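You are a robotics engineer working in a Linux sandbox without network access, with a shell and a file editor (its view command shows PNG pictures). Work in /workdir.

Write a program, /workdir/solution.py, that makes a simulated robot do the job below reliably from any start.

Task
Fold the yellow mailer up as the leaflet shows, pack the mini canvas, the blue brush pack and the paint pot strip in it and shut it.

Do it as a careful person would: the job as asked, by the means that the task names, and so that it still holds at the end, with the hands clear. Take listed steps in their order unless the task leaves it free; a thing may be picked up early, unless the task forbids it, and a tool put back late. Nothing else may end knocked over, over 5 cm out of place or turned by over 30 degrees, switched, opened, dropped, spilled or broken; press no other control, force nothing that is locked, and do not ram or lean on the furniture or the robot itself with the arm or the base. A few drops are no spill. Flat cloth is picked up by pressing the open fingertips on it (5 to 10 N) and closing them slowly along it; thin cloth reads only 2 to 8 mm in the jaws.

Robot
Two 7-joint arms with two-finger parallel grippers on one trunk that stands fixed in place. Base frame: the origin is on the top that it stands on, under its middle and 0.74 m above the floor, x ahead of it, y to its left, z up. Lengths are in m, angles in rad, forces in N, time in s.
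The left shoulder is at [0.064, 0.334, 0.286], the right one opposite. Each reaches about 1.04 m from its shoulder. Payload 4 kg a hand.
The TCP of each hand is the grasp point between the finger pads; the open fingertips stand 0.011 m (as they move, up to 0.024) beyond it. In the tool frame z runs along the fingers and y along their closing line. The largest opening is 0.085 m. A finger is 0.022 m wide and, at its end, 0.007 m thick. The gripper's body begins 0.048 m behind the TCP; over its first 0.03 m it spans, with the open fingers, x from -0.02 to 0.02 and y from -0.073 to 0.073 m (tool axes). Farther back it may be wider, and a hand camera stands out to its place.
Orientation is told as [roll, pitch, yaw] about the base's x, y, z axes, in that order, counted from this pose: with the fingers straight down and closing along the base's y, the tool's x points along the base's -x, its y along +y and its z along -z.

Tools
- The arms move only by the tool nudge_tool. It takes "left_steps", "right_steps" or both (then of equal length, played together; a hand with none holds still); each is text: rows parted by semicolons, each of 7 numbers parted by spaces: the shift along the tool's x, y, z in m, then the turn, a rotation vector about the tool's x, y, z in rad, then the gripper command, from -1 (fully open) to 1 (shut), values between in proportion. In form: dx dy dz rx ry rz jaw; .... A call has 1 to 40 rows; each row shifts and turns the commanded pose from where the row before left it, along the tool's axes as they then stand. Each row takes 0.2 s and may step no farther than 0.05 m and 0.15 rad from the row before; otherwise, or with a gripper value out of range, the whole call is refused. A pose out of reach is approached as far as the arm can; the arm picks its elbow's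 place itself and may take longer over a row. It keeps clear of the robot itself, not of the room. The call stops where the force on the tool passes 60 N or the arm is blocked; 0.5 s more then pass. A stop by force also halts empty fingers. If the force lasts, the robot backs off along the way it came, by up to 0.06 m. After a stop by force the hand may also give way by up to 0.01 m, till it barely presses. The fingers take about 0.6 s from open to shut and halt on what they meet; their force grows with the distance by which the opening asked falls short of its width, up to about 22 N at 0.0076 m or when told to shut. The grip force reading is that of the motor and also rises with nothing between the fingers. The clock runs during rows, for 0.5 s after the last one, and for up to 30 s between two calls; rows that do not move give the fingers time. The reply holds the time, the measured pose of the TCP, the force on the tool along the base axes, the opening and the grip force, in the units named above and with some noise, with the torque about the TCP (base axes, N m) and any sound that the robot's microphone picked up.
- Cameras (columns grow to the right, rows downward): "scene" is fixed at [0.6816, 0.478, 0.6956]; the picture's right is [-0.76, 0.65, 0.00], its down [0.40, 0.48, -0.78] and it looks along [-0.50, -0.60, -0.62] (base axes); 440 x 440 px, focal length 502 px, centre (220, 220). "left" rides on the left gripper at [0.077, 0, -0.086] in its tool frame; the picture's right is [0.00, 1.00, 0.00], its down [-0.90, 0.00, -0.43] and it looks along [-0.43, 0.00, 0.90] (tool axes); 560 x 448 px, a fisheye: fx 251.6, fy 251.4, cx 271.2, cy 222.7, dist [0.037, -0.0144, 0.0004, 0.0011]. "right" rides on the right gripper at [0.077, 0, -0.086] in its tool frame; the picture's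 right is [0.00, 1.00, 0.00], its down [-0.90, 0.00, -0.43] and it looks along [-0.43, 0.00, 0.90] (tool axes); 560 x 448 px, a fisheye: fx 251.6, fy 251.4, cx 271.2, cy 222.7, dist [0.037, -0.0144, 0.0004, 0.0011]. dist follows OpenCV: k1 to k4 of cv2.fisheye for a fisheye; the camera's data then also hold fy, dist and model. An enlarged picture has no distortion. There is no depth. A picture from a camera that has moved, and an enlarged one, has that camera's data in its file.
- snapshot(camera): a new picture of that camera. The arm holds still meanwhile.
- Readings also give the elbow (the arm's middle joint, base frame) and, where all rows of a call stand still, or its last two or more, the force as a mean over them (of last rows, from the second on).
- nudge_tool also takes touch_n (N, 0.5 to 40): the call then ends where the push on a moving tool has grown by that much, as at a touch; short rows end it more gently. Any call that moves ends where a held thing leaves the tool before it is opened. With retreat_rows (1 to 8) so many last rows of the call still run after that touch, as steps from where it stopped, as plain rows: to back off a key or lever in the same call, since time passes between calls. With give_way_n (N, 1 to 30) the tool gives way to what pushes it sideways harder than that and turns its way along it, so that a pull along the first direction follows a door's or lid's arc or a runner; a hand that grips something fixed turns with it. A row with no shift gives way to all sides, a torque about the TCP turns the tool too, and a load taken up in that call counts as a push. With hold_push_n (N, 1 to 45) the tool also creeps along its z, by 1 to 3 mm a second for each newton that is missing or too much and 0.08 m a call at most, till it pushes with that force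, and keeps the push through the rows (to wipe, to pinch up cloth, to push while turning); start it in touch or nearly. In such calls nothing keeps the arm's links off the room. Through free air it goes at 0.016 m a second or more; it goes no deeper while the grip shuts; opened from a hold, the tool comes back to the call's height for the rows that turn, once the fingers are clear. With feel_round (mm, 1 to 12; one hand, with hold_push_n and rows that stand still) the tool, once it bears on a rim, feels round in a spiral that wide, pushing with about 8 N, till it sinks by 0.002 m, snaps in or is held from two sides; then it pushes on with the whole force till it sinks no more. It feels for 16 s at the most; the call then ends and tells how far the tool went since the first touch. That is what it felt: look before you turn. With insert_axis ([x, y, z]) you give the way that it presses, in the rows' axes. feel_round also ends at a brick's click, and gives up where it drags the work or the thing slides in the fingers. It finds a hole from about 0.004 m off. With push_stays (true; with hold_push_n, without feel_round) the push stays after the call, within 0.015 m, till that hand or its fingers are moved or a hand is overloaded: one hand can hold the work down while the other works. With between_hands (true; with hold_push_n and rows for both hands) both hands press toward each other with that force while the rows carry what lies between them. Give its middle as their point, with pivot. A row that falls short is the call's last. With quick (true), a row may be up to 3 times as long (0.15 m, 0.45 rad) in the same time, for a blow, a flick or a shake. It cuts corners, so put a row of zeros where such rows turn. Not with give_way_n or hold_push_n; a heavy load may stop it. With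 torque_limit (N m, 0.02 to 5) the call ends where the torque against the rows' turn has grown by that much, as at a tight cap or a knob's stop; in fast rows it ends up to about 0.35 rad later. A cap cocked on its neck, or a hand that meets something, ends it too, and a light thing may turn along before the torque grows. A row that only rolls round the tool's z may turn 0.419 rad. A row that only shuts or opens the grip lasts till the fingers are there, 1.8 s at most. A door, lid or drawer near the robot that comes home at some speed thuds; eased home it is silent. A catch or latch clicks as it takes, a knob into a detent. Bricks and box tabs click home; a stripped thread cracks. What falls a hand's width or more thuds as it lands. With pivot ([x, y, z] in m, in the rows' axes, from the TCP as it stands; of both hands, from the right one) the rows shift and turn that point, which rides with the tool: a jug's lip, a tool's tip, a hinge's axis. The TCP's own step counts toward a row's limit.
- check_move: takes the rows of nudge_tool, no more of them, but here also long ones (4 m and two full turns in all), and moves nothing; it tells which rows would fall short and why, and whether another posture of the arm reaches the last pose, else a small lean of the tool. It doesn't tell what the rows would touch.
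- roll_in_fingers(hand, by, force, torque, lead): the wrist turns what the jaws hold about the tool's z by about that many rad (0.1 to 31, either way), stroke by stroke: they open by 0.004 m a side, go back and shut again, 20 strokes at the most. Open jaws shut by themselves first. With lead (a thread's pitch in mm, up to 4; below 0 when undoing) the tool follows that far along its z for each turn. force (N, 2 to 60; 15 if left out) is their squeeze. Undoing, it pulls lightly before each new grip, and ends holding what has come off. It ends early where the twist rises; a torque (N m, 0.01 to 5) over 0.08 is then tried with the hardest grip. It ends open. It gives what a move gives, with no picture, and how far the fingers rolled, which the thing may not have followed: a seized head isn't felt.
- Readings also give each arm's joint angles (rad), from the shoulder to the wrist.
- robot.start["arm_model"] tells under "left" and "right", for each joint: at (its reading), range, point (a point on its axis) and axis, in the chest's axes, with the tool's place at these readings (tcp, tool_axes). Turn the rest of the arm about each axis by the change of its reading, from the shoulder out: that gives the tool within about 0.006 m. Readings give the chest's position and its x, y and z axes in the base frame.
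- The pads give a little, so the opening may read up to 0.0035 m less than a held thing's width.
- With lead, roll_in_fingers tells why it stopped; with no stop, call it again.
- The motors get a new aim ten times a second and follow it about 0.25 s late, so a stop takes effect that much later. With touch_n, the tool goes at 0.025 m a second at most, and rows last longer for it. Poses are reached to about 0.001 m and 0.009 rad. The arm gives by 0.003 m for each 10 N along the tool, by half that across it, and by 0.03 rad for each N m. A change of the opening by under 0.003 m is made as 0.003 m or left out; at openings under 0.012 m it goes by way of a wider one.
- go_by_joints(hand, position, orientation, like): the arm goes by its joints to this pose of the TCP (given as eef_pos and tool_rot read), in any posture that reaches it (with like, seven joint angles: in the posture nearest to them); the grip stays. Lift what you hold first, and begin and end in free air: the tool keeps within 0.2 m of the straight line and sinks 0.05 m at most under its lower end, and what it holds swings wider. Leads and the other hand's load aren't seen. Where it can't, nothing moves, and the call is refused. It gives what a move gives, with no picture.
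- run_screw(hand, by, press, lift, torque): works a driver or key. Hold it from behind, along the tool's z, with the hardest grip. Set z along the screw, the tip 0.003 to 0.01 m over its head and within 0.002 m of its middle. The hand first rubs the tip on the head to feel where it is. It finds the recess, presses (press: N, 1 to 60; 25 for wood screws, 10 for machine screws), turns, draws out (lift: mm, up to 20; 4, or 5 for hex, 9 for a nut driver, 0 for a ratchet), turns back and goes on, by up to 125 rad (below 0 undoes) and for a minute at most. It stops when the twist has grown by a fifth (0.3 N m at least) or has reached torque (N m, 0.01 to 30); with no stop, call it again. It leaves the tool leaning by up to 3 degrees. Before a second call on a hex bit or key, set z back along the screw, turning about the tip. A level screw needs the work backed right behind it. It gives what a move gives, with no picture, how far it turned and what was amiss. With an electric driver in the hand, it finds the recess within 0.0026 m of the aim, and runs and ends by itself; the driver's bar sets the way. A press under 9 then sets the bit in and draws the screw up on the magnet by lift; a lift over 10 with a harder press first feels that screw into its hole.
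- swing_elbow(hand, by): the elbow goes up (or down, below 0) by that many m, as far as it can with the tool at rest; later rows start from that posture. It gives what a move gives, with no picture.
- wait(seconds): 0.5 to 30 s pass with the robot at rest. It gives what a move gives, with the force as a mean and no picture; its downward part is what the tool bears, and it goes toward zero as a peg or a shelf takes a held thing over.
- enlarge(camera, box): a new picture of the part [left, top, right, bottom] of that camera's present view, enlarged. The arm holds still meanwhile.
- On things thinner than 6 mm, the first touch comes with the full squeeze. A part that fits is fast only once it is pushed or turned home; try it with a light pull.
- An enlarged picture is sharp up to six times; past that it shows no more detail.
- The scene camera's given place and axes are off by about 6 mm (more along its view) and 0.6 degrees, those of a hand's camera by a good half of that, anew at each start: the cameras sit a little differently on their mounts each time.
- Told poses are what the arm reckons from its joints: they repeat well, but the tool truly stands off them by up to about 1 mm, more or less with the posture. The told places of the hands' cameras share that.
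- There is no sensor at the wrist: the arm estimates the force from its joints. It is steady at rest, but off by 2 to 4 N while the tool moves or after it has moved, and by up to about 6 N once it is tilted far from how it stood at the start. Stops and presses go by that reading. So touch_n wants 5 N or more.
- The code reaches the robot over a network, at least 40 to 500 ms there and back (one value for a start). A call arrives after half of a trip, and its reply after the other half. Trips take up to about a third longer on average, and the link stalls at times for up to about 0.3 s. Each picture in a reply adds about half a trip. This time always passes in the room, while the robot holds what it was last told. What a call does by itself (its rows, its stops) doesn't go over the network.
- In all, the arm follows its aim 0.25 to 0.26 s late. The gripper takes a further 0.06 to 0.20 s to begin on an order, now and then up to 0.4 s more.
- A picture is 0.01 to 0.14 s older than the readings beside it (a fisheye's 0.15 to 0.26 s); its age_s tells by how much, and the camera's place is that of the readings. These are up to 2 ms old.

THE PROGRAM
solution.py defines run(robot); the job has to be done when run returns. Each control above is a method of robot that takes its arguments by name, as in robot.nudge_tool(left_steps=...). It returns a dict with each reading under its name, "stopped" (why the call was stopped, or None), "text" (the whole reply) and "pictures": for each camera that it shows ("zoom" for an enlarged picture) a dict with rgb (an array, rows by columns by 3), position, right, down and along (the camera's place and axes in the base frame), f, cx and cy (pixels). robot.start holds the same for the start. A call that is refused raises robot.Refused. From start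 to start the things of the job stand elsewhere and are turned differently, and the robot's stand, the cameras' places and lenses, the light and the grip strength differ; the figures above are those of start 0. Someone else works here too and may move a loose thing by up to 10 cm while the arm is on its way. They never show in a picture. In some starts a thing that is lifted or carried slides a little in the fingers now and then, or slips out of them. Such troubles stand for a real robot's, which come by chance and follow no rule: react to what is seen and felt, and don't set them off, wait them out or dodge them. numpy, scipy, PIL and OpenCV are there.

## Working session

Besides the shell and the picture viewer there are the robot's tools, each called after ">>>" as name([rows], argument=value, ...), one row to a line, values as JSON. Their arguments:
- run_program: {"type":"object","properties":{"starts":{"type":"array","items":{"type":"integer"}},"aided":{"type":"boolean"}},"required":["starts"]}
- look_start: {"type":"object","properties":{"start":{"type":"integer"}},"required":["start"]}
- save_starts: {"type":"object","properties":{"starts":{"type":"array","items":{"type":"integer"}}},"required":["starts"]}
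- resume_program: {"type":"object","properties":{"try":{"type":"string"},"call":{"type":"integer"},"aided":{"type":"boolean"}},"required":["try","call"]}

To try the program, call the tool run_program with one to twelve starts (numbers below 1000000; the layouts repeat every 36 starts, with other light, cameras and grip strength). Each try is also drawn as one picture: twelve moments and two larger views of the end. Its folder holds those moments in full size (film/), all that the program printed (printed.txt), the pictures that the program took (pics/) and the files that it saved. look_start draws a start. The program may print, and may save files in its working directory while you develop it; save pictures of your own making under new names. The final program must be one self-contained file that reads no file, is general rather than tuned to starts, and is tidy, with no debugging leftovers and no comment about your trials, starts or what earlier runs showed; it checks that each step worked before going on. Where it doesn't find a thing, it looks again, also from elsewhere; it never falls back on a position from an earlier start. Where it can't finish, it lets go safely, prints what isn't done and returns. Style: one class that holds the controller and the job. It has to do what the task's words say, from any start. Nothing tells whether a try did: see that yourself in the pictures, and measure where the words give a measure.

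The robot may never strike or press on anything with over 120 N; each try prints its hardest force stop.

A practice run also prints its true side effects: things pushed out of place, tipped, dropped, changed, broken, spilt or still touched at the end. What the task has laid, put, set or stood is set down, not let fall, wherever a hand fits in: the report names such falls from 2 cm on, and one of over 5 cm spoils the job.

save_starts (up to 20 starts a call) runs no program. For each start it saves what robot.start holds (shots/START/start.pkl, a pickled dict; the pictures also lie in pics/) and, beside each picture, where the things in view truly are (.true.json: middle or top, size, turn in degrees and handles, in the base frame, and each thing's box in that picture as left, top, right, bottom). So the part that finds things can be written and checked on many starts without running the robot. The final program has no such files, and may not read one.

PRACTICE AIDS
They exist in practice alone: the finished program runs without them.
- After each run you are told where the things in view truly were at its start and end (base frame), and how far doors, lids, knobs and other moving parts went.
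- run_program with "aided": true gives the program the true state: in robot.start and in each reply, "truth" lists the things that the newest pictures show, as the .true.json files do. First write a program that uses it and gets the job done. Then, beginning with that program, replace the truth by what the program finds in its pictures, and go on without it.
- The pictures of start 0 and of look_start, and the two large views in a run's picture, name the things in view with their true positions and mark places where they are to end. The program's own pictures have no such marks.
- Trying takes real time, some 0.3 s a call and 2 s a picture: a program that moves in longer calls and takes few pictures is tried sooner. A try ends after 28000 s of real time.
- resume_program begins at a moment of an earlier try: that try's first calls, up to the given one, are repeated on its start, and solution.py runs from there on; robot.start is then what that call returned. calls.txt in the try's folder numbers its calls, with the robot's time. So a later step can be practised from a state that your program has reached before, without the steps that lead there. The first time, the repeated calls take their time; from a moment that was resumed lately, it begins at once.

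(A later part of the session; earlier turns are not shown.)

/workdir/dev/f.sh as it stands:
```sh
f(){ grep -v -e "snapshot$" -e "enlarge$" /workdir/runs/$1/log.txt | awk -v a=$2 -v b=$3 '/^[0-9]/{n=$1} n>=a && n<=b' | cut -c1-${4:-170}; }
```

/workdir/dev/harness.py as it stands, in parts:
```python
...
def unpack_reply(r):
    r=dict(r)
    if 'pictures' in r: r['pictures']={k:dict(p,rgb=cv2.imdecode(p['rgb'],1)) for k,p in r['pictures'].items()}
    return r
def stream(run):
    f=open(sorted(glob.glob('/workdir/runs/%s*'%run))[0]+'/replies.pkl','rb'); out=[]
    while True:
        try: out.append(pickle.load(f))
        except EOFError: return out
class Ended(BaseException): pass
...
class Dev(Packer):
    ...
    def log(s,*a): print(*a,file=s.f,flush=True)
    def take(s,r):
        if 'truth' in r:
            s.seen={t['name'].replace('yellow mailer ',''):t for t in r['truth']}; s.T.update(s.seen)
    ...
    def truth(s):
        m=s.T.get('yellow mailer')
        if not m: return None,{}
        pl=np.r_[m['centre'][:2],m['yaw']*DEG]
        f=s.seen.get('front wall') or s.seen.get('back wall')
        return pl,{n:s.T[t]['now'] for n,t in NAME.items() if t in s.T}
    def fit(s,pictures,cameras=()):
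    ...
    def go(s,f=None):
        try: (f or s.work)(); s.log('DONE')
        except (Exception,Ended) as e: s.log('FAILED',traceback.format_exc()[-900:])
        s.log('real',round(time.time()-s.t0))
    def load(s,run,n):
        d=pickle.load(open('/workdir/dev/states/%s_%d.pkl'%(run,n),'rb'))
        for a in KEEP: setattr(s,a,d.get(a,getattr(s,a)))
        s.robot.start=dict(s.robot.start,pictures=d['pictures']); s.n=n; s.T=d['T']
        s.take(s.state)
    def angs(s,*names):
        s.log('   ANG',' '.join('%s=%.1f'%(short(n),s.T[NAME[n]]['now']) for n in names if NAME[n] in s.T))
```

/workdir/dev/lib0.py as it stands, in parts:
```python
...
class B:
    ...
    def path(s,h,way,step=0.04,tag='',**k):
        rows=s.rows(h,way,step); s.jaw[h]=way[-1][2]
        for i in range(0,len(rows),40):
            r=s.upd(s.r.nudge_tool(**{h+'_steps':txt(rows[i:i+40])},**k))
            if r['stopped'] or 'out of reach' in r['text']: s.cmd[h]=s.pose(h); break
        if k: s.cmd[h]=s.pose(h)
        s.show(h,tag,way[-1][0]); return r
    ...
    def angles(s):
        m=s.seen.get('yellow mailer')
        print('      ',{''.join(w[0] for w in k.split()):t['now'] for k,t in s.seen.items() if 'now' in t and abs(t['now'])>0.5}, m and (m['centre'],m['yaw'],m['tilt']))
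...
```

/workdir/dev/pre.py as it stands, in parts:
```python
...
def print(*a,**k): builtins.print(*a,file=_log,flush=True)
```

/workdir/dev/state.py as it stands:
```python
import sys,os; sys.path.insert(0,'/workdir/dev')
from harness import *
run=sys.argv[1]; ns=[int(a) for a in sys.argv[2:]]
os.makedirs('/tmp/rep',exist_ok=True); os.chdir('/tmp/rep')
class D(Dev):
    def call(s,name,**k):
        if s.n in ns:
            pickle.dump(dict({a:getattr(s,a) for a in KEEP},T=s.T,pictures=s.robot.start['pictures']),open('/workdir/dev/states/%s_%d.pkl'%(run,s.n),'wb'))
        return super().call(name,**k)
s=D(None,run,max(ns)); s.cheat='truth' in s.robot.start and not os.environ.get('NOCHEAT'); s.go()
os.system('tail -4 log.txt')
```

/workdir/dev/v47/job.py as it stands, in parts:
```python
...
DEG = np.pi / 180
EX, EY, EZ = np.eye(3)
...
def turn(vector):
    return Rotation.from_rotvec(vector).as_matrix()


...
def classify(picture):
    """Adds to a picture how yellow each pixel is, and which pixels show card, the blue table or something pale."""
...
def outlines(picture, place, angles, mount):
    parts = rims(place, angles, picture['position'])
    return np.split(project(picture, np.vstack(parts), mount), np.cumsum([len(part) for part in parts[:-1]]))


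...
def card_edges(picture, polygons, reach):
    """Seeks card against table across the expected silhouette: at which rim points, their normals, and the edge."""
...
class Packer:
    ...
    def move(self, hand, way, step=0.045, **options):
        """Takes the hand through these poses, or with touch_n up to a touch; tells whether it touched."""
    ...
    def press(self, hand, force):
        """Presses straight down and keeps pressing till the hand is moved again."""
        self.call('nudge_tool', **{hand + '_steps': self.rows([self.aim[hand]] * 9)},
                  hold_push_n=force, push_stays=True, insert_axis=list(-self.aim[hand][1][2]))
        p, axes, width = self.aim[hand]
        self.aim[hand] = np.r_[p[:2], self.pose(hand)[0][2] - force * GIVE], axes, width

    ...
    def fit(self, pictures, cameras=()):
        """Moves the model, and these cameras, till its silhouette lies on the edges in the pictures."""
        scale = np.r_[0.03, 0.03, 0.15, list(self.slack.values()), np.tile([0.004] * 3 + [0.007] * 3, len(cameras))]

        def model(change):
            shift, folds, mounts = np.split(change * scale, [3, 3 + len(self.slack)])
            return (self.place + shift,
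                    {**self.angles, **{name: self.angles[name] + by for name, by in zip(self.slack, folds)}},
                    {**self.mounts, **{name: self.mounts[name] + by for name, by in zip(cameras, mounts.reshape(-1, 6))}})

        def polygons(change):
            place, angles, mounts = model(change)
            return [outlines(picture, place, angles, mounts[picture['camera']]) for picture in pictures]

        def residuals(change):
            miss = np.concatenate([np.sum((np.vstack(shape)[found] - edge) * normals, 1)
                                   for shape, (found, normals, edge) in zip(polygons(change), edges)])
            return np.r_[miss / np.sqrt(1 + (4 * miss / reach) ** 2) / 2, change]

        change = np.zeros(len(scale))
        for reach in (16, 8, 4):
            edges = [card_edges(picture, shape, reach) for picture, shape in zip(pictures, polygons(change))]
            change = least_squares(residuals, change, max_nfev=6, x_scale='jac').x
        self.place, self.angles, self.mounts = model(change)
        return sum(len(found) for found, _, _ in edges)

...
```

>>> resume_program(try="047_start53", call=335, aided=true)

```text
start 53: the program ran to its end; ended at 769 s after 12 calls; force stops 0; side effects: kit box right back ear is still touched; kit box left roll is still touched; picture: runs/048_start53/film.png
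truly, at the start (base frame, m): yellow mailer middle [0.233, 0.075, 0.002], turned -102.0 degrees; mini canvas middle [0.311, -0.285, 0.008], turned -124.0 degrees; yellow mailer inside top [0.237, 0.075, 0.003], turned -102.0 degrees; blue brush pack middle [0.171, 0.428, 0.008], turned -88.0 degrees; paint pot strip middle [0.04, -0.167, 0.009], turned -41.0 degrees; yellow mailer right lid wing middle [0.406, -0.083, 0.002], turned to 0.0 degrees (shut 90.0, open 0.0); leaflet middle [0.5, 0.453, 0.133], turned -92.0 degrees; yellow mailer left lid wing middle [0.455, 0.153, 0.002], turned to 0.0 degrees (shut 90.0, open 0.0); yellow mailer lid middle [0.43, 0.035, 0.002], turned to -0.0 degrees (shut 90.0, open 0.0); yellow mailer tuck flap middle [0.525, 0.016, 0.002], turned to -0.0 degrees (shut 90.0, open 0.0); yellow mailer right back ear middle [0.305, -0.071, 0.002], turned to 0.0 degrees (shut 90.0, open 0.0); yellow mailer left back ear middle [0.357, 0.181, 0.002], turned to 0.0 degrees (shut 90.0, open 0.0); yellow mailer back wall middle [0.333, 0.055, 0.002], turned to -0.0 degrees (shut 90.0, open 0.0); yellow mailer left inner wall middle [0.278, 0.293, 0.002], turned to 0.0 degrees (shut 90.0, open 0.0); yellow mailer left wall top middle [0.269, 0.253, 0.002], turned to 0.0 degrees (shut 90.0, open 0.0); yellow mailer left outer wall middle [0.261, 0.213, 0.002], turned to -0.0 degrees (shut 90.0, open 0.0)
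truly, at the end (base frame, m): yellow mailer middle [0.37, -0.2, 0.002], turned 85.0 degrees; mini canvas middle [0.522, -0.483, 0.008], turned 45.0 degrees; yellow mailer inside top [0.366, -0.2, 0.003], turned 85.0 degrees; blue brush pack middle [0.171, 0.428, 0.008], turned -88.0 degrees; paint pot strip middle [0.3, 0.477, 0.009], turned 90.0 degrees; yellow mailer left outer wall middle [0.36, -0.303, 0.039], turned to 90.3 degrees (shut 90.0, open 0.0); yellow mailer left inner wall middle [0.361, -0.296, 0.04], turned to 93.4 degrees (shut 90.0, open 0.0); yellow mailer left front ear middle [0.399, -0.303, 0.04], turned to 90.0 degrees (shut 90.0, open 0.0); yellow mailer left back ear middle [0.323, -0.296, 0.04], turned to 90.2 degrees (shut 90.0, open 0.0); yellow mailer right back ear middle [0.342, -0.096, 0.04], turned to 87.5 degrees (shut 90.0, open 0.0); yellow mailer left wall top middle [0.361, -0.299, 0.077], turned to 86.9 degrees (shut 90.0, open 0.0); yellow mailer right outer wall middle [0.383, -0.068, 0.025], turned to 39.3 degrees (shut 90.0, open 0.0); yellow mailer right front ear middle [0.418, -0.104, 0.04], turned to 88.9 degrees (shut 90.0, open 0.0); yellow mailer right wall top middle [0.386, -0.037, 0.051], turned to 1.2 degrees (shut 90.0, open 0.0); yellow mailer right inner wall middle [0.388, -0.015, 0.085], turned to 19.0 degrees (shut 90.0, open 0.0); yellow mailer right lid wing middle [0.308, -0.073, 0.139], turned to 0.2 degrees (shut 90.0, open 0.0)
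truly, parts that move: yellow mailer right lid wing turns from 90 (shut) to 0 (open) degrees: 0 at the start, 0 to 0.2 on the way, 0.2 at the end; yellow mailer left lid wing turns from 90 (shut) to 0 (open) degrees: 0 at the start, 0 to 0.3 on the way, 0.2 at the end; yellow mailer lid turns from 90 (shut) to 0 (open) degrees: -0 at the start, -0.1 to 0.3 on the way, -0.1 at the end; yellow mailer tuck flap turns from 90 (shut) to 0 (open) degrees: -0 at the start, -0 to 0.1 on the way, 0 at the end; yellow mailer right back ear turns from 90 (shut) to 0 (open) degrees: 0 at the start, 0 to 164.3 on the way, 87.5 at the end; yellow mailer left back ear turns from 90 (shut) to 0 (open) degrees: 0 at the start, 0 to 165.5 on the way, 90.2 at the end; yellow mailer back wall turns from 90 (shut) to 0 (open) degrees: -0 at the start, -0.4 to 87.2 on the way, 85.6 at the end; yellow mailer left inner wall turns from 90 (shut) to 0 (open) degrees: 0 at the start, 0 to 111 on the way, 93.4 at the end
```

```bash
cd /workdir; cut -c1-200 runs/048_start53/log.txt; cat runs/048_start53/printed.txt | head
```

```text
1 744 press<f R tip[-98 -2 7] e[0 0 -2] F[1 -1 7] w16.7 low=90 liw=105 lfe=90 lbe=90 rbe=86 lwt=70 row=39 rfe=89 riw=19 box(370, -202, 84, 0) canvas[522 -483 8 45 0] brush[171 428 8 -88 0] pot[300 477
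    press 8 clicks 0
   ANG low=89.6 lwt=69.9 liw=104.6
2 746 f R tip[-100 -2 7] e[-2 0 4] F[-4 -1 7] w9.7 liw=111
    shut clicks 0
   ANG low=90.0 lwt=69.3 liw=110.7
3 748 f R tip[-98 -2 7] e[0 0 4] F[-3 -1 7] w16.3 box(370, -201, 84, 0)
    open clicks 0
   ANG low=90.4 lwt=68.7 liw=110.2
4 750 press<f R tip[-98 -2 6] e[0 0 4] F[-3 1 20] w16.3
    press 20 clicks 0
   ANG low=90.4 lwt=68.9 liw=110.0
5 753 press<f R tip[-98 -2 7] e[0 0 10] F[-2 -2 6] w16.7 liw=106
    press 5 clicks 0
   ANG low=90.3 lwt=69.2 liw=106.4
6 755 f R tip[-98 -2 7] e[-1 0 3] F[-2 -1 10] w9.7 liw=111 box(370, -200, 85, 0)
    shut clicks 0
   ANG low=90.0 lwt=69.5 liw=110.6
7 757 f R tip[-98 -1 7] e[0 0 3] F[-3 -1 4] w16.3
    open clicks 0
   ANG low=90.3 lwt=68.7 liw=110.2
8 759 press<f R tip[-97 -2 6] e[0 0 2] F[-2 5 30] w16.3
    press 30 clicks 0
   ANG low=90.3 lwt=69.1 liw=109.7
9 762 press<f R tip[-98 -2 7] e[0 0 15] F[-2 -1 12] w16.3
    press 12 clicks 0
   ANG low=90.0 lwt=69.2 liw=109.6
10 764 f R tip[-99 -2 7] e[-1 0 6] F[-3 0 13] w9.1
    shut clicks 0
   ANG low=90.1 lwt=69.7 liw=110.4
11 766 f R tip[-98 -2 6] e[0 0 5] F[0 -1 12] w16.3 liw=105 lwt=75
    open clicks 0
   ANG low=90.2 lwt=74.6 liw=104.6
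12 768 press<f R tip[-97 -2 5] e[0 -1 4] F[-1 2 29] w16.3 ['heard: click, click'] liw=94 rbe=88 lwt=86
    press 30 clicks 2
   ANG low=90.3 lwt=86.4 liw=93.8
FAILED Traceback (most recent call last):
  File "/workdir/dev/harness.py", line 117, in go
    try: (f or s.work)(); s.log('DONE')
         ~~~~~~~~~~~~~^^
  File "solution.py", line 16, in f
    s.snapshot('scene'); s.snapshot('left'); show('end')
    ~~~~~~~~~~^^^^^^^^^
  File "/workdir/dev/job.py", line 455, in snapshot
    whole = self.robot.start['pictures']['scene']
            ~~~~~~~~~~~~~~~~~~~~~~~~~~~~^^^^^^^^^
KeyError: 'scene'

real 32
```

```bash
cd /workdir; cat > solution.py <<'P'
import sys; sys.path.insert(0,'/workdir/dev')
from harness import *
def run(robot):
    s=Dev(robot)
    def show(t):
        s.log('   ',t,'clicks',s.clicks,'grip',s.state['right_grip_force']); s.angs(('outer',-1),('top',-1),('inner',-1),'front','back')
    def f():
        h='right'
        s.press(h,18); show('press'); s.place=s.truth()[0]
        for light,hard in ((8,25),(12,30),(5,30),(16,30)):
            p,axes,_=s.aim[h]
            s.move(h,[(p,axes,0)]*6,hold_push_n=light); show('shut %d'%light)
            s.move(h,[(p,axes,0)]*6,hold_push_n=hard); show('hard %d'%hard)
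            s.move(h,[(p,axes,0.016)]*6,hold_push_n=hard); show('open')
            if s.clicks: break
        s.press(h,28); show('end')
    s.go(f)
P
```

```text
(no output)
```

>>> resume_program(try="047_start53", call=335, aided=true)

```text
start 53: the program ran to its end; ended at 760 s after 8 calls; force stops 0; side effects: kit box right back ear is still touched; kit box left roll is still touched; picture: runs/049_start53/film.png
truly, at the start (base frame, m): yellow mailer middle [0.233, 0.075, 0.002], turned -102.0 degrees; mini canvas middle [0.311, -0.285, 0.008], turned -124.0 degrees; yellow mailer inside top [0.237, 0.075, 0.003], turned -102.0 degrees; blue brush pack middle [0.171, 0.428, 0.008], turned -88.0 degrees; paint pot strip middle [0.04, -0.167, 0.009], turned -41.0 degrees; yellow mailer right lid wing middle [0.406, -0.083, 0.002], turned to 0.0 degrees (shut 90.0, open 0.0); leaflet middle [0.5, 0.453, 0.133], turned -92.0 degrees; yellow mailer left lid wing middle [0.455, 0.153, 0.002], turned to 0.0 degrees (shut 90.0, open 0.0); yellow mailer lid middle [0.43, 0.035, 0.002], turned to -0.0 degrees (shut 90.0, open 0.0); yellow mailer tuck flap middle [0.525, 0.016, 0.002], turned to -0.0 degrees (shut 90.0, open 0.0); yellow mailer right back ear middle [0.305, -0.071, 0.002], turned to 0.0 degrees (shut 90.0, open 0.0); yellow mailer left back ear middle [0.357, 0.181, 0.002], turned to 0.0 degrees (shut 90.0, open 0.0); yellow mailer back wall middle [0.333, 0.055, 0.002], turned to -0.0 degrees (shut 90.0, open 0.0); yellow mailer left inner wall middle [0.278, 0.293, 0.002], turned to 0.0 degrees (shut 90.0, open 0.0); yellow mailer left wall top middle [0.269, 0.253, 0.002], turned to 0.0 degrees (shut 90.0,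 open 0.0); yellow mailer left outer wall middle [0.261, 0.213, 0.002], turned to -0.0 degrees (shut 90.0, open 0.0)
truly, at the end (base frame, m): yellow mailer middle [0.37, -0.201, 0.002], turned 85.0 degrees; yellow mailer inside top [0.366, -0.2, 0.003], turned 85.0 degrees; blue brush pack middle [0.171, 0.428, 0.008], turned -88.0 degrees; paint pot strip middle [0.3, 0.477, 0.009], turned 90.0 degrees; yellow mailer left inner wall middle [0.361, -0.297, 0.04], turned to 91.2 degrees (shut 90.0, open 0.0); yellow mailer left outer wall middle [0.36, -0.303, 0.039], turned to 90.3 degrees (shut 90.0, open 0.0); yellow mailer left front ear middle [0.397, -0.304, 0.039], turned to 90.0 degrees (shut 90.0, open 0.0); yellow mailer left back ear middle [0.323, -0.296, 0.04], turned to 90.0 degrees (shut 90.0, open 0.0); yellow mailer right back ear middle [0.342, -0.096, 0.04], turned to 87.1 degrees (shut 90.0, open 0.0); yellow mailer left wall top middle [0.361, -0.3, 0.077], turned to 89.1 degrees (shut 90.0, open 0.0); yellow mailer right outer wall middle [0.383, -0.069, 0.025], turned to 39.3 degrees (shut 90.0, open 0.0); yellow mailer right front ear middle [0.416, -0.104, 0.039], turned to 88.9 degrees (shut 90.0, open 0.0); yellow mailer right wall top middle [0.386, -0.037, 0.051], turned to 1.2 degrees (shut 90.0, open 0.0); yellow mailer right inner wall middle [0.388, -0.016, 0.085], turned to 19.0 degrees (shut 90.0, open 0.0); yellow mailer right lid wing middle [0.308, -0.074, 0.139], turned to 0.2 degrees (shut 90.0, open 0.0); yellow mailer front wall middle [0.435, -0.207, 0.039], turned to 87.6 degrees (shut 90.0, open 0.0)
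truly, parts that move: yellow mailer right lid wing turns from 90 (shut) to 0 (open) degrees: 0 at the start, 0 to 0.2 on the way, 0.2 at the end; yellow mailer left lid wing turns from 90 (shut) to 0 (open) degrees: 0 at the start, 0 to 0 on the way, 0 at the end; yellow mailer lid turns from 90 (shut) to 0 (open) degrees: -0 at the start, -0 to -0 on the way, -0 at the end; yellow mailer tuck flap turns from 90 (shut) to 0 (open) degrees: -0 at the start, -0 to -0 on the way, -0 at the end; yellow mailer right back ear turns from 90 (shut) to 0 (open) degrees: 0 at the start, 0 to 87.1 on the way, 87.1 at the end; yellow mailer left back ear turns from 90 (shut) to 0 (open) degrees: 0 at the start, 0 to 90 on the way, 90 at the end; yellow mailer back wall turns from 90 (shut) to 0 (open) degrees: -0 at the start, -0 to -0 on the way, -0 at the end; yellow mailer left inner wall turns from 90 (shut) to 0 (open) degrees: 0 at the start, 0 to 110.1 on the way, 91.2 at the end
```

>>> resume_program(try="047_start69", call=284, aided=true)

```text
start 69: the program ran to its end; ended at 603 s after 5 calls; force stops 0; side effects: kit box right back ear is still touched; kit box left roll is still touched; picture: runs/050_start69/film.png
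truly, at the start (base frame, m): yellow mailer middle [0.163, -0.17, 0.002], turned -88.0 degrees; mini canvas middle [0.348, -0.404, 0.008], turned 148.0 degrees; yellow mailer inside top [0.167, -0.169, 0.003], turned -88.0 degrees; blue brush pack middle [0.215, 0.231, 0.008], turned 123.0 degrees; paint pot strip middle [0.07, -0.551, 0.009], turned -44.0 degrees; yellow mailer left lid wing middle [0.361, -0.043, 0.002], turned to 0.0 degrees (shut 90.0, open 0.0); yellow mailer left back ear middle [0.259, -0.037, 0.002], turned to 0.0 degrees (shut 90.0, open 0.0); yellow mailer lid middle [0.365, -0.163, 0.002], turned to -0.0 degrees (shut 90.0, open 0.0); yellow mailer tuck flap middle [0.461, -0.16, 0.002], turned to -0.0 degrees (shut 90.0, open 0.0); yellow mailer back wall middle [0.265, -0.166, 0.002], turned to -0.0 degrees (shut 90.0, open 0.0); yellow mailer left outer wall middle [0.159, -0.029, 0.002], turned to -0.0 degrees (shut 90.0, open 0.0); yellow mailer left wall top middle [0.157, 0.012, 0.002], turned to 0.0 degrees (shut 90.0, open 0.0); yellow mailer left inner wall middle [0.156, 0.052, 0.002], turned to 0.0 degrees (shut 90.0, open 0.0); leaflet middle [0.435, 0.295, 0.133], turned -86.0 degrees; yellow mailer right lid wing middle [0.369, -0.283, 0.002], turned to 0.0 degrees (shut 90.0, open 0.0); yellow mailer right back ear middle [0.268, -0.295, 0.002], turned to 0.0 degrees (shut 90.0, open 0.0)
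truly, at the end (base frame, m): yellow mailer middle [0.372, -0.205, 0.002], turned 82.0 degrees; mini canvas middle [0.502, -0.666, 0.008], turned 135.0 degrees; yellow mailer inside top [0.368, -0.204, 0.003], turned 82.0 degrees; blue brush pack middle [0.215, 0.231, 0.008], turned 123.0 degrees; paint pot strip middle [0.07, -0.551, 0.009], turned -44.0 degrees; yellow mailer left inner wall middle [0.359, -0.3, 0.039], turned to 90.6 degrees (shut 90.0, open 0.0); yellow mailer left outer wall middle [0.358, -0.307, 0.039], turned to 90.3 degrees (shut 90.0, open 0.0); yellow mailer left front ear middle [0.394, -0.309, 0.039], turned to 90.0 degrees (shut 90.0, open 0.0); yellow mailer right back ear middle [0.348, -0.098, 0.04], turned to 84.5 degrees (shut 90.0, open 0.0); yellow mailer left back ear middle [0.321, -0.298, 0.04], turned to 90.0 degrees (shut 90.0, open 0.0); yellow mailer left wall top middle [0.358, -0.303, 0.077], turned to 89.8 degrees (shut 90.0, open 0.0); yellow mailer right outer wall middle [0.389, -0.075, 0.028], turned to 43.7 degrees (shut 90.0, open 0.0); yellow mailer right wall top middle [0.393, -0.046, 0.056], turned to 2.8 degrees (shut 90.0, open 0.0); yellow mailer right front ear middle [0.421, -0.11, 0.039], turned to 89.3 degrees (shut 90.0, open 0.0); yellow mailer right inner wall middle [0.397, -0.024, 0.089], turned to 10.0 degrees (shut 90.0, open 0.0); yellow mailer right lid wing middle [0.314, -0.075, 0.139], turned to 0.2 degrees (shut 90.0, open 0.0)
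truly, parts that move: yellow mailer left lid wing turns from 90 (shut) to 0 (open) degrees: 0 at the start, 0 to 0.3 on the way, 0.3 at the end; yellow mailer left back ear turns from 90 (shut) to 0 (open) degrees: 0 at the start, 0 to 165.4 on the way, 90 at the end; yellow mailer lid turns from 90 (shut) to 0 (open) degrees: -0 at the start, -0.1 to 0.2 on the way, -0.1 at the end; yellow mailer tuck flap turns from 90 (shut) to 0 (open) degrees: -0 at the start, -0 to -0 on the way, 0 at the end; yellow mailer back wall turns from 90 (shut) to 0 (open) degrees: -0 at the start, -0.3 to 86.7 on the way, 85.2 at the end; yellow mailer left outer wall turns from 90 (shut) to 0 (open) degrees: -0 at the start, -0 to 90.4 on the way, 90.3 at the end; yellow mailer left wall top turns from 90 (shut) to 0 (open) degrees: 0 at the start, 0 to 89.8 on the way, 89.8 at the end; yellow mailer left inner wall turns from 90 (shut) to 0 (open) degrees: 0 at the start, 0 to 122.8 on the way, 90.6 at the end
```

```bash
cd /workdir; cut -c1-130 runs/049_start53/log.txt;  cut -c1-130 runs/050_start69/log.txt
```

```text
1 744 press<f R tip[113 -299 6] e[1 0 -3] F[-2 0 17] w17.3 low=90 liw=102 lfe=90 lbe=90 rbe=86 lwt=72 row=39 rfe=89 riw=19 box(370
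    press clicks 0 grip 1.1
   ANG low=89.5 lwt=71.9 liw=102.2
2 746 f R tip[-99 -3 6] e[-1 0 9] F[-2 -1 7] w11.6 liw=109 lwt=69 box(370, -201, 84, 0)
    shut 8 clicks 0 grip 17.3
   ANG low=89.9 lwt=69.4 liw=109.1
3 748 f R tip[-99 -3 6] e[-1 0 9] F[-2 2 23] w11.2
    hard 25 clicks 0 grip 16.3
   ANG low=89.9 lwt=69.3 liw=109.5
4 751 f R tip[-98 -3 6] e[0 0 9] F[-3 3 24] w16.0
    open clicks 0 grip 0.0
   ANG low=89.9 lwt=69.7 liw=109.2
5 753 f R tip[-99 -3 6] e[-1 -1 9] F[-3 -1 12] w9.7 box(370, -201, 85, 0)
    shut 12 clicks 0 grip 22.4
   ANG low=89.9 lwt=70.0 liw=110.1
6 755 f R tip[-99 -3 6] e[-1 -1 9] F[-4 1 31] w9.1
    hard 30 clicks 0 grip 23.0
   ANG low=89.9 lwt=70.4 liw=109.7
7 758 f R tip[-97 -4 5] e[1 -1 8] F[-2 2 30] w16.3 ['heard: click, click'] liw=95 lwt=85
    open clicks 2 grip 0.1
   ANG low=90.3 lwt=84.6 liw=94.8
8 760 press<f R tip[-97 -4 5] e[1 -1 7] F[-1 1 27] w16.3 liw=91 lwt=89
    end clicks 2 grip 0.2
   ANG low=90.3 lwt=89.1 liw=91.2
DONE
real 27
1 594 press<f R tip[114 -303 6] e[0 1 -3] F[-3 5 16] w16.0 low=90 liw=104 lfe=90 rbe=84 lbe=90 lwt=71 row=44 rwt=3 rfe=89 riw=10 b
    press clicks 0 grip 0.3
   ANG low=89.6 lwt=70.9 liw=104.2
2 596 f R tip[-100 -6 7] e[-2 0 9] F[2 1 6] w9.1 liw=111 lwt=69
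    shut 8 clicks 0 grip 41.8
   ANG low=90.0 lwt=69.0 liw=111.1
3 598 f R tip[-100 -6 7] e[-2 0 9] F[-1 2 25] w9.1
    hard 25 clicks 0 grip 41.0
   ANG low=90.0 lwt=68.9 liw=111.2
4 601 f R tip[-98 -6 5] e[0 -1 7] F[1 4 25] w16.0 ['heard: click, click'] liw=91 lwt=88
    open clicks 2 grip 0.1
   ANG low=90.4 lwt=88.5 liw=91.4
5 603 press<f R tip[-98 -6 5] e[0 -1 7] F[2 3 28] w16.0 lwt=90
    end clicks 2 grip 0.1
   ANG low=90.3 lwt=89.8 liw=90.6
DONE
real 15
```

```bash
cd /workdir; export NOCHEAT=1 JOB=v47; sed -i 's#os.makedirs(./tmp/rep.,exist_ok=True); os.chdir(./tmp/rep.)#os.makedirs("/tmp/rep"+run,exist_ok=True); os.chdir("/tmp/rep"+run)#' dev/state.py
( for x in "37 224" "40 322" "48 247" ; do set -- $x; OMP_NUM_THREADS=1 python dev/state.py 047_start$1 $(($2-7)) $2 >/dev/null 2>&1; done ) &
( for x in "44 222" "53 316" "60 288" "69 265"; do set -- $x; OMP_NUM_THREADS=1 python dev/state.py 047_start$1 $(($2-7)) $2 > /dev/null 2>&1; done ) ; wait; ls dev/states | grep 047; . dev/f.sh; f 047_start44 318 420 200
```

```text
047_start37_217.pkl
047_start37_224.pkl
047_start40_315.pkl
047_start40_322.pkl
047_start43_238.pkl
047_start43_245.pkl
047_start44_215.pkl
047_start44_222.pkl
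047_start44_325.pkl
047_start44_332.pkl
047_start48_240.pkl
047_start48_247.pkl
047_start53_309.pkl
047_start53_316.pkl
047_start60_281.pkl
047_start60_288.pkl
047_start69_258.pkl
047_start69_265.pkl
318 714 reaches<choose check_move ['every row is in reach']
CHOSE right [ 0.236 -0.569  0.026] ((3.141592653589793, 0, 0),) n 15 top 0.32
319 721 pick<pack R tip[-330 63 103] e[0 0 1] F[-1 3 0] w64.0
FIND blue brush pack 1.31 [ 233. -571.   86.] [-1.  1. -0.]
FIND blue brush pack 0.90 [ 233. -574.   86.] [-1. -2. -0.]
321 724 pick<pack R tip[-332 68 32] e[0 2 1] F[-2 2 -1] w64.0
322 726 pick<pack R tip[-333 67 9] e[-1 1 1] F[0 1 -2] w64.0
323 727 grip<pick R tip[-333 67 4] e[-1 1 1] F[0 1 -1] w33.1
324 729 pick<pack R tip[-333 67 25] e[0 1 2] F[-1 3 -1] w33.1 brush[233 -571 29 86 0]
FIT put_in<pack 350 [ 0.7  0.8 -0. ] 
328 737 put_in<pack R tip[-270 -9 47] e[0 1 1] F[-1 1 -1] w33.1 brush[309 -510 51 -90 1]
FIT put_in<pack 352 [ 0.8  0.8 -0. ] 
332 742 put_in<pack R tip[-10 -2 91] e[-10 0 0] F[0 2 0] w0.0 STOP stopped in row 8 (right hand): the held thing left the tool; the commanded pose is now the measured one box(300, -236, 90, 0) canvas[
333 743 put_in<pack R tip[0 -2 91] e[0 0 0] F[-1 1 -2] w0.0
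334 745 rise<hover R tip[0 -2 296] e[0 0 0] F[0 3 0] w0.0
335 749 hover<park R tip[-283 -50 308] e[-1 1 -1] F[-2 1 0] w85.0
336 751 unwind<hover go_by_joints right [-1.1 0.1 -0.6 1.7 0.1 1.3 0.5] -> [-0.7 0.1 -0.2 1.7 0. 1.3 0.6]
337 754 hover<search_item R tip[0 -39 310] e[0 1 1] F[-2 3 -1] w85.0
338 757 unwind<hover go_by_joints right [-0.2 -0. -0.5 1.8 -0. 1.3 -0.3] -> [-0.2 -0. -0.5 1.8 -0. 1.3 -0.3]
FIT search_item<pick<pack 503 [0.3 0.5 0.4] 
343 763 hover<park R tip[-285 -49 310] e[0 0 1] F[0 2 -2] w85.0
344 766 hover<views L tip[856 94 309] e[0 0 0] F[2 -1 0] w85.0
345 769 unwind<hover go_by_joints left [-0.5 0. 0.6 1.8 -0. 1.3 1.2] -> [-1.1 0. 0. 1.8 0. 1.3 1.1]
347 775 hover<views L tip[407 -63 309] e[1 0 0] F[2 0 -1] w85.0
348 778 unwind<hover go_by_joints left [-0.1 0.1 -0.7 1.7 0.1 1.3 -0.6] -> [0.3 0.1 -0.3 1.7 0. 1.3 -0.5]
350 782 hover<park L tip[755 -55 307] e[0 0 -2] F[0 0 -1] w85.0
351 784 hover<views R tip[-384 102 309] e[0 0 1] F[-1 4 0] w85.0
353 790 hover<views R tip[66 -60 308] e[1 1 0] F[0 1 0] w85.0
354 792 unwind<hover go_by_joints right [-0. 0.1 -0.6 1.7 0.1 1.3 -0.6] -> [0.3 0.1 -0.3 1.7 0. 1.3 -0.5]
356 797 hover<park R tip[-285 -48 309] e[0 0 0] F[1 3 0] w85.0
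FIND blue brush pack 0.99 [ 308. -330.  267.] [ 5. 33. -3.]
FIND blue brush pack 0.83 [ 313. -280.  264.] [ 9. 83. -6.]
357 805 hover<views L tip[915 -56 310] e[0 0 1] F[0 -1 0] w85.0
358 807 unwind<hover go_by_joints left [-0.5 0.4 0.5 1.4 -0.2 1.4 0. ] -> [-0.8 0.4 0.2 1.4 -0.1 1.4 -0.1]
360 813 hover<views L tip[585 -155 308] e[0 -1 -1] F[1 -1 -2] w85.0
362 817 hover<views L tip[337 48 310] e[1 0 2] F[2 -2 -2] w85.0
363 820 unwind<hover go_by_joints left [0.2 -0. -0.7 1.8 0. 1.3 0.2] -> [0.2 -0. -0.7 1.8 -0. 1.3 0.2]
365 826 hover<park L tip[755 -56 311] e[0 0 2] F[2 0 0] w85.0
366 829 hover<views R tip[-445 -47 309] e[0 1 0] F[0 4 -2] w85.0
367 831 unwind<hover go_by_joints right [-0.6 0.4 0.5 1.4 -0.2 1.4 -0. ] -> [-0.8 0.3 0.1 1.4 -0. 1.4 -0.1]
369 837 hover<views R tip[-115 -152 310] e[0 -2 1] F[-1 1 -1] w85.0
371 841 hover<views R tip[137 48 309] e[1 -1 1] F[0 2 -2] w85.0
372 844 unwind<hover go_by_joints right [0.2 0. -0.7 1.8 0. 1.3 0.2] -> [0.2 0. -0.7 1.8 -0. 1.3 0.2]
374 850 hover<park R tip[-285 -48 309] e[-1 0 0] F[0 3 -2] w85.0
FIND blue brush pack 0.81 [250. -81. 180.] [-54. 282. -90.]
FAILED Traceback (most recent call last):
  File "/workdir/dev/job.py", line 1196, in work
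    step()
    ~~~~^^
  File "/workdir/dev/job.py", line 1088, in pack
    hand, hold, leaning = self.pick(name)
                          ~~~~~~~~~^^^^^^
  File "/workdir/dev/job.py", line 986, in pick
    self.search_item(name)
    ~~~~~~~~~~~~~~~~^^^^^^
  File "/workdir/dev/job.py", line 973, in search_item
    raise RuntimeError('the %s was not found' % name)
RuntimeError: the blue brush pack was not found

375 859 grip<let_go L tip[755 -56 311] e[0 0 0] F[0 0 0] w85.0
376 860 grip<let_go R tip[-285 -49 309] e[0 0 0] F[0 3 -2] w85.0
PRINT Not done: packing the three things, shutting it (the blue brush pack was not found).
DONE
real 1390
```

```bash
cd /workdir; cat > dev/t3.py <<'P'
import sys,os; sys.path.insert(0,'/workdir/dev')
from harness import *
os.makedirs('/tmp/rep',exist_ok=True); os.chdir('/tmp/rep')
for r,n in ((37,224),(40,322),(43,245),(44,222),(48,247),(53,316),(60,288),(69,265)):
    run='047_start%d'%r; S=stream(run); s=Dev(None,run,0); s.load(run,n); s.take(S[n][1])
    pics=[classify(dict(list(unpack_reply(S[n+k+1][1])['pictures'].values())[0],camera=c)) for k,c in enumerate(s.mounts)]
    pl,an=s.truth(); p0,a0=s.place.copy(),dict(s.angles); A=turn(EZ*p0[2])
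    d=(pl-p0)@A; print(r,'slip',np.round([d[0]*1000,d[1]*1000,d[2]/DEG],1),an['back'],end=' | ')
    for k in (0.0,0.6,1.2,1.9):
        s.place=p0+A@[-0.002*k,-0.0055*k,-2.2*DEG*k]; s.angles=dict(a0,back=72-11.5*k); t=time.time()
        c=Packer.fit(s,pics); e=(s.place-pl)@A
        print(c,np.round([e[0]*1000,e[1]*1000,e[2]/DEG]).astype(int),round(s.angles['back']),end=' | ')
    print('%.1fs'%(time.time()-t))
P
python dev/t3.py
```

```text
37 slip [-0.6 -9.9 -6.1] 48.7 | 71 [-2  4  3] 69 | 163 [0 0 0] 50 | 163 [0 0 0] 49 | 165 [1 0 0] 49 | 0.5s
40 slip [ 0.2 -2.  -0.8] 64.7 | 108 [0 0 0] 75 | 114 [0 0 0] 66 | 121 [0 0 0] 66 | 106 [0 0 0] 50 | 0.6s
43 slip [ 0.1 -7.6 -3. ] 55.7 | 32 [0 0 0] 72 | 38 [0 0 0] 66 | 63 [0 0 0] 51 | 71 [-1  4 -2] 51 | 0.6s
44 slip [ 0.5 -6.9 -2.4] 59.9 | 184 [1 2 0] 61 | 184 [1 2 0] 61 | 184 [1 2 0] 60 | 183 [1 2 0] 60 | 0.6s
48 slip [ 1.3 -4.6 -1.7] 60.8 | 92 [-2 -1  0] 60 | 88 [-2 -1  0] 60 | 92 [-2 -1  0] 60 | 89 [-2 -1  0] 59 | 0.6s
53 slip [ 0.4 -4.9 -1.4] 63.0 | 192 [1 2 0] 75 | 220 [1 2 0] 64 | 268 [1 1 0] 58 | 135 [1 0 0] 50 | 0.7s
60 slip [-1.9 -4.9 -1.6] 63.3 | 149 [0 0 0] 64 | 150 [0 0 0] 63 | 148 [0 0 0] 63 | 147 [0 0 0] 63 | 0.8s
69 slip [ 0.7 -7.5 -2.1] 56.2 | 145 [-1  0 -1] 72 | 151 [-1  0 -1] 68 | 147 [-1  0 -1] 58 | 163 [-1  0 -1] 53 | 0.7s
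```

```bash
cd /workdir; cat > dev/t4.py <<'P'
import sys,os; sys.path.insert(0,'/workdir/dev')
from harness import *
from PIL import Image
os.makedirs('/tmp/rep',exist_ok=True); os.chdir('/tmp/rep'); ims=[]
for r,n in ((43,245),(40,322),(69,265)):
    run='047_start%d'%r; S=stream(run); s=Dev(None,run,0); s.load(run,n); s.take(S[n][1])
    pics=[classify(dict(list(unpack_reply(S[n+k+1][1])['pictures'].values())[0],camera=c)) for k,c in enumerate(s.mounts)]
    for k in range(3): s.take(S[n+k+1][1])
    pl,an=s.truth(); s.place=pl; s.angles.update({k:v for k,v in an.items() if k in('back','lid','tuck')})
    p=pics[2]; sh=outlines(p,s.place,s.angles,s.mounts['scene']); print(r,s.mounts['scene'],an['back'],p['f'])
    o=cv2.resize(np.array(p['rgb']),None,fx=1.2,fy=1.2)
    for q in sh: cv2.polylines(o,[np.int32(q*1.2)],True,(255,0,0),1)
    f,nn,e=card_edges(p,sh,16)
    for q in e: cv2.circle(o,tuple(np.int32(q*1.2)),2,(0,255,0),-1)
    ims.append(o)
H=max(i.shape[0] for i in ims)
Image.fromarray(np.hstack([np.pad(i,((0,H-i.shape[0]),(0,0),(0,0))) for i in ims])).save('/tmp/m.png')
P
python dev/t4.py
```

```text
43 [ 0.0009 -0.0007  0.001  -0.0027  0.0009  0.0035] 55.7 993.2
40 [ 0.001  -0.0038  0.0091 -0.0004  0.0086  0.0005] 64.7 1395.5
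69 [ 0.0021 -0.0045  0.0126  0.0011  0.0125  0.0031] 56.3 908.9
```

View /tmp/m.png

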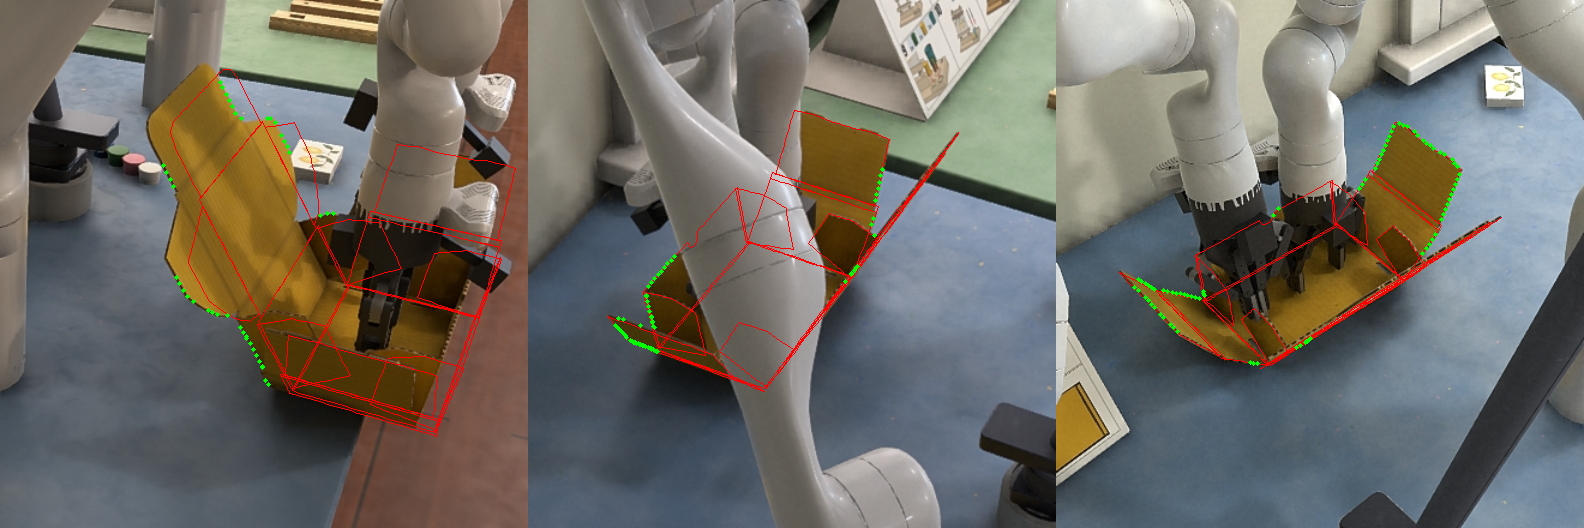

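```bash
cd /workdir; cat > dev/t5.py <<'P'
import sys,os; sys.path.insert(0,'/workdir/dev')
from harness import *
from PIL import Image
os.makedirs('/tmp/rep',exist_ok=True); os.chdir('/tmp/rep'); ims=[]
class D(Dev):
    def fit(s,pictures,cameras=()):
        if cameras:
            s.saved=dict(pictures=[{k:v for k,v in p.items() if k not in('colour','tone','card','table','pale')} for p in pictures],place=s.place.copy(),true=s.truth()[0]); raise Ended()
        return super().fit(pictures,cameras)
out={}
for run in ['047_start%d'%r for r in (37,40,43,44,48,53,60,69)]+['045_start49','045_start66']:
    s=D(None,run,60); s.go(); out[run]=s.saved
pickle.dump(out,open('/workdir/dev/states/surveys.pkl','wb'))
P
JOB=v47 python dev/t5.py
cat > dev/t6.py <<'P'
import sys,os; sys.path.insert(0,'/workdir/dev')
from harness import *
from PIL import Image
os.chdir('/tmp/rep'); ims=[]
for run,d in pickle.load(open('/workdir/dev/states/surveys.pkl','rb')).items():
    s=Dev(None,run,0); s.place=d['place']; pics=[classify(p) for p in d['pictures']]
    c=Packer.fit(s,pics,list(s.mounts)); p=pics[-1]; sh=outlines(p,s.place,s.angles,s.mounts['scene']); f,nn,e=card_edges(p,sh,4)
    print(run,c,len(f),round(p['f']),np.round((s.place-d['true'])*[1000,1000,1/DEG],1),np.round(s.mounts['scene']*1000,1))
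    o=np.array(p['rgb'])
    for q in sh: cv2.polylines(o,[np.int32(q)],True,(255,0,0),1)
    for q in e: cv2.circle(o,tuple(np.int32(q)),2,(0,255,0),-1)
    ims.append(cv2.resize(o,(320,320)))
Image.fromarray(np.vstack([np.hstack(ims[:5]),np.hstack(ims[5:])])).save('/tmp/m.png')
P
python dev/t6.py
```

```text
Traceback (most recent call last):
  File "/workdir/dev/t5.py", line 12, in <module>
    s=D(None,run,60); s.go(); out[run]=s.saved
                                       ^^^^^^^
AttributeError: 'D' object has no attribute 'saved'
Traceback (most recent call last):
  File "/workdir/dev/t6.py", line 5, in <module>
    for run,d in pickle.load(open('/workdir/dev/states/surveys.pkl','rb')).items():
                             ~~~~^^^^^^^^^^^^^^^^^^^^^^^^^^^^^^^^^^^^^^^^
FileNotFoundError: [Errno 2] No such file or directory: '/workdir/dev/states/surveys.pkl'
```

View /tmp/m.png

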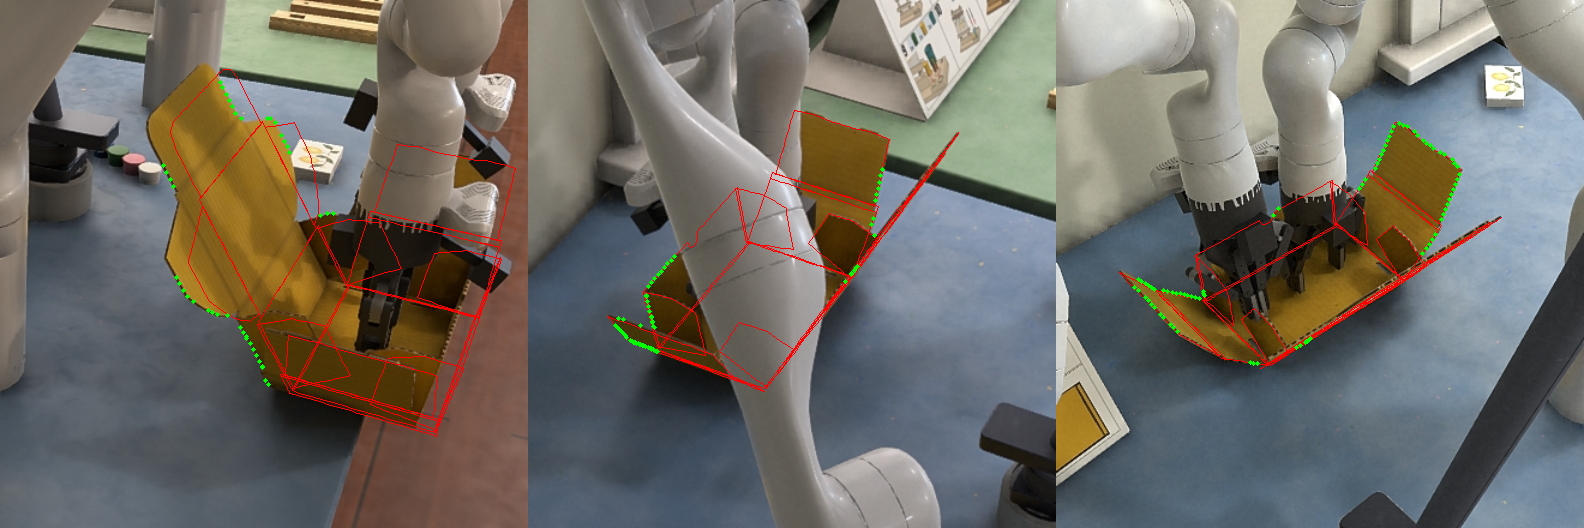

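```bash
cd /workdir; sed -i "s/+\['045_start49','045_start66'\]//" dev/t5.py; sed -i 's/ims\[:5\]/ims[:4]/; s/ims\[5:\]/ims[4:]/; s/(320,320)/(380,380)/' dev/t6.py; JOB=v47 python dev/t5.py; tail -3 /tmp/rep/log.txt; python dev/t6.py
```

```text
harness.Ended

real 2
047_start37 1338 197 1229 [0.  0.  0.3] [  2.9  -0.4   4.5  -1.2   2.8 -15.5]
047_start40 1769 173 1063 [-0.1  0.7  0.2] [ 1.  -3.8  9.1 -0.4  8.6  0.5]
047_start43 1317 40 854 [ 0.8  0.  -0.3] [ 0.9 -0.7  1.  -2.7  0.9  3.5]
047_start44 1429 152 785 [-0.3 -0.4  0. ] [ 3.1 -2.6 -1.7 12.6  7.8 -4.2]
047_start48 1519 210 771 [ 1.3  0.5 -0. ] [-0.3 -5.  10.5 16.4 -1.2  8.4]
047_start53 2033 238 776 [-0.3  1.3  0.3] [-4.   0.5  0.7  3.3 -4.5  0.6]
047_start60 1517 107 806 [ 0.4 -0.3  0.1] [ 3.2 -5.4  4.8  9.5  9.5  1.8]
047_start69 1731 196 810 [ 1.2  0.6 -0.2] [ 2.1 -4.5 12.6  1.1 12.5  3.1]
```

View /tmp/m.png

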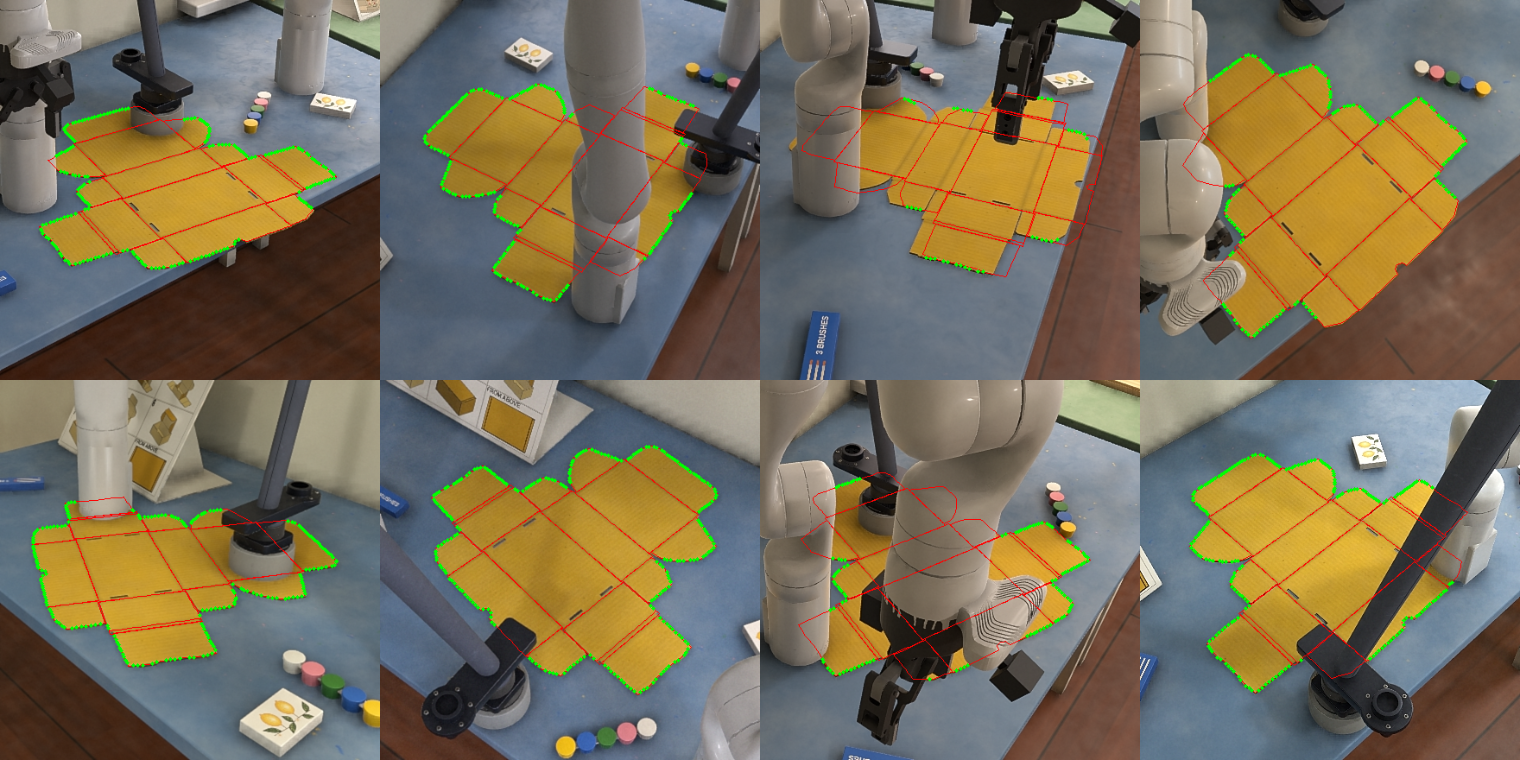

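```bash
cd /workdir; python - <<'P'
s=open('dev/job.py').read()
s=s.replace("        for reach in (16, 8, 4):\n","        for reach in (40, 32, 16, 8, 4) if cameras else (16, 8, 4):\n")
open('dev/job.py','w').write(s)
P
cat > dev/t6.py <<'P'
import sys,os; sys.path.insert(0,'/workdir/dev')
from harness import *
os.chdir('/tmp/rep')
for run,d in pickle.load(open('/workdir/dev/states/surveys.pkl','rb')).items():
    pics=[classify(p) for p in d['pictures']]; s=Dev(None,run,0); m0=None
    for k,off in enumerate(((0,0),(25,0),(-25,0),(0,25),(0,-25))):
        s.mounts={c:np.zeros(6) for c in s.mounts}; s.place=d['place']; t=time.time()
        if k: s.mounts['scene']=m0+np.r_[0,0,0,off,0]/1000
        c=Packer.fit(s,pics,list(s.mounts)); p=pics[-1]; sh=outlines(p,s.place,s.angles,s.mounts['scene']); f,nn,e=card_edges(p,sh,4)
        if not k: m0=s.mounts['scene']; print('\n',run,c,np.round((s.place-d['true'])*[1000,1000,1/DEG],1),np.round(m0*1000,1),'%.1fs'%(time.time()-t),end=' ')
        print(len(f),end=' ')
P
python dev/t6.py
```

```text
 047_start37 1338 [0.  0.  0.3] [  2.9  -0.4   4.5  -1.2   2.8 -15.5] 3.0s 197 197 198 198 197 
 047_start40 1769 [-0.1  0.7  0.2] [ 1.  -3.8  9.  -0.4  8.6  0.5] 2.0s 173 172 172 172 173 
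 047_start43 1412 [ 0.7 -0.  -0.3] [ 6.6 -0.2  3.3 -5.4 13.5  7.4] 2.8s 154 153 154 154 153 
 047_start44 1429 [-0.3 -0.4  0. ] [ 3.1 -2.6 -1.6 12.5  7.8 -4.2] 2.7s 152 152 153 153 153 
 047_start48 1519 [ 1.3  0.5 -0. ] [-0.3 -5.  10.5 16.4 -1.2  8.4] 2.9s 210 209 210 210 209 
 047_start53 2033 [-0.3  1.3  0.3] [-4.   0.5  0.7  3.3 -4.5  0.6] 1.9s 238 238 238 238 238 
 047_start60 1519 [ 0.4 -0.3  0.1] [ 3.2 -5.6  5.   9.4  9.5  1.8] 3.3s 107 107 108 109 107 
 047_start69 1730 [ 1.2  0.6 -0.2] [ 2.1 -4.5 12.6  1.1 12.5  3.1] 3.2s 196 196 196 196 196 
```

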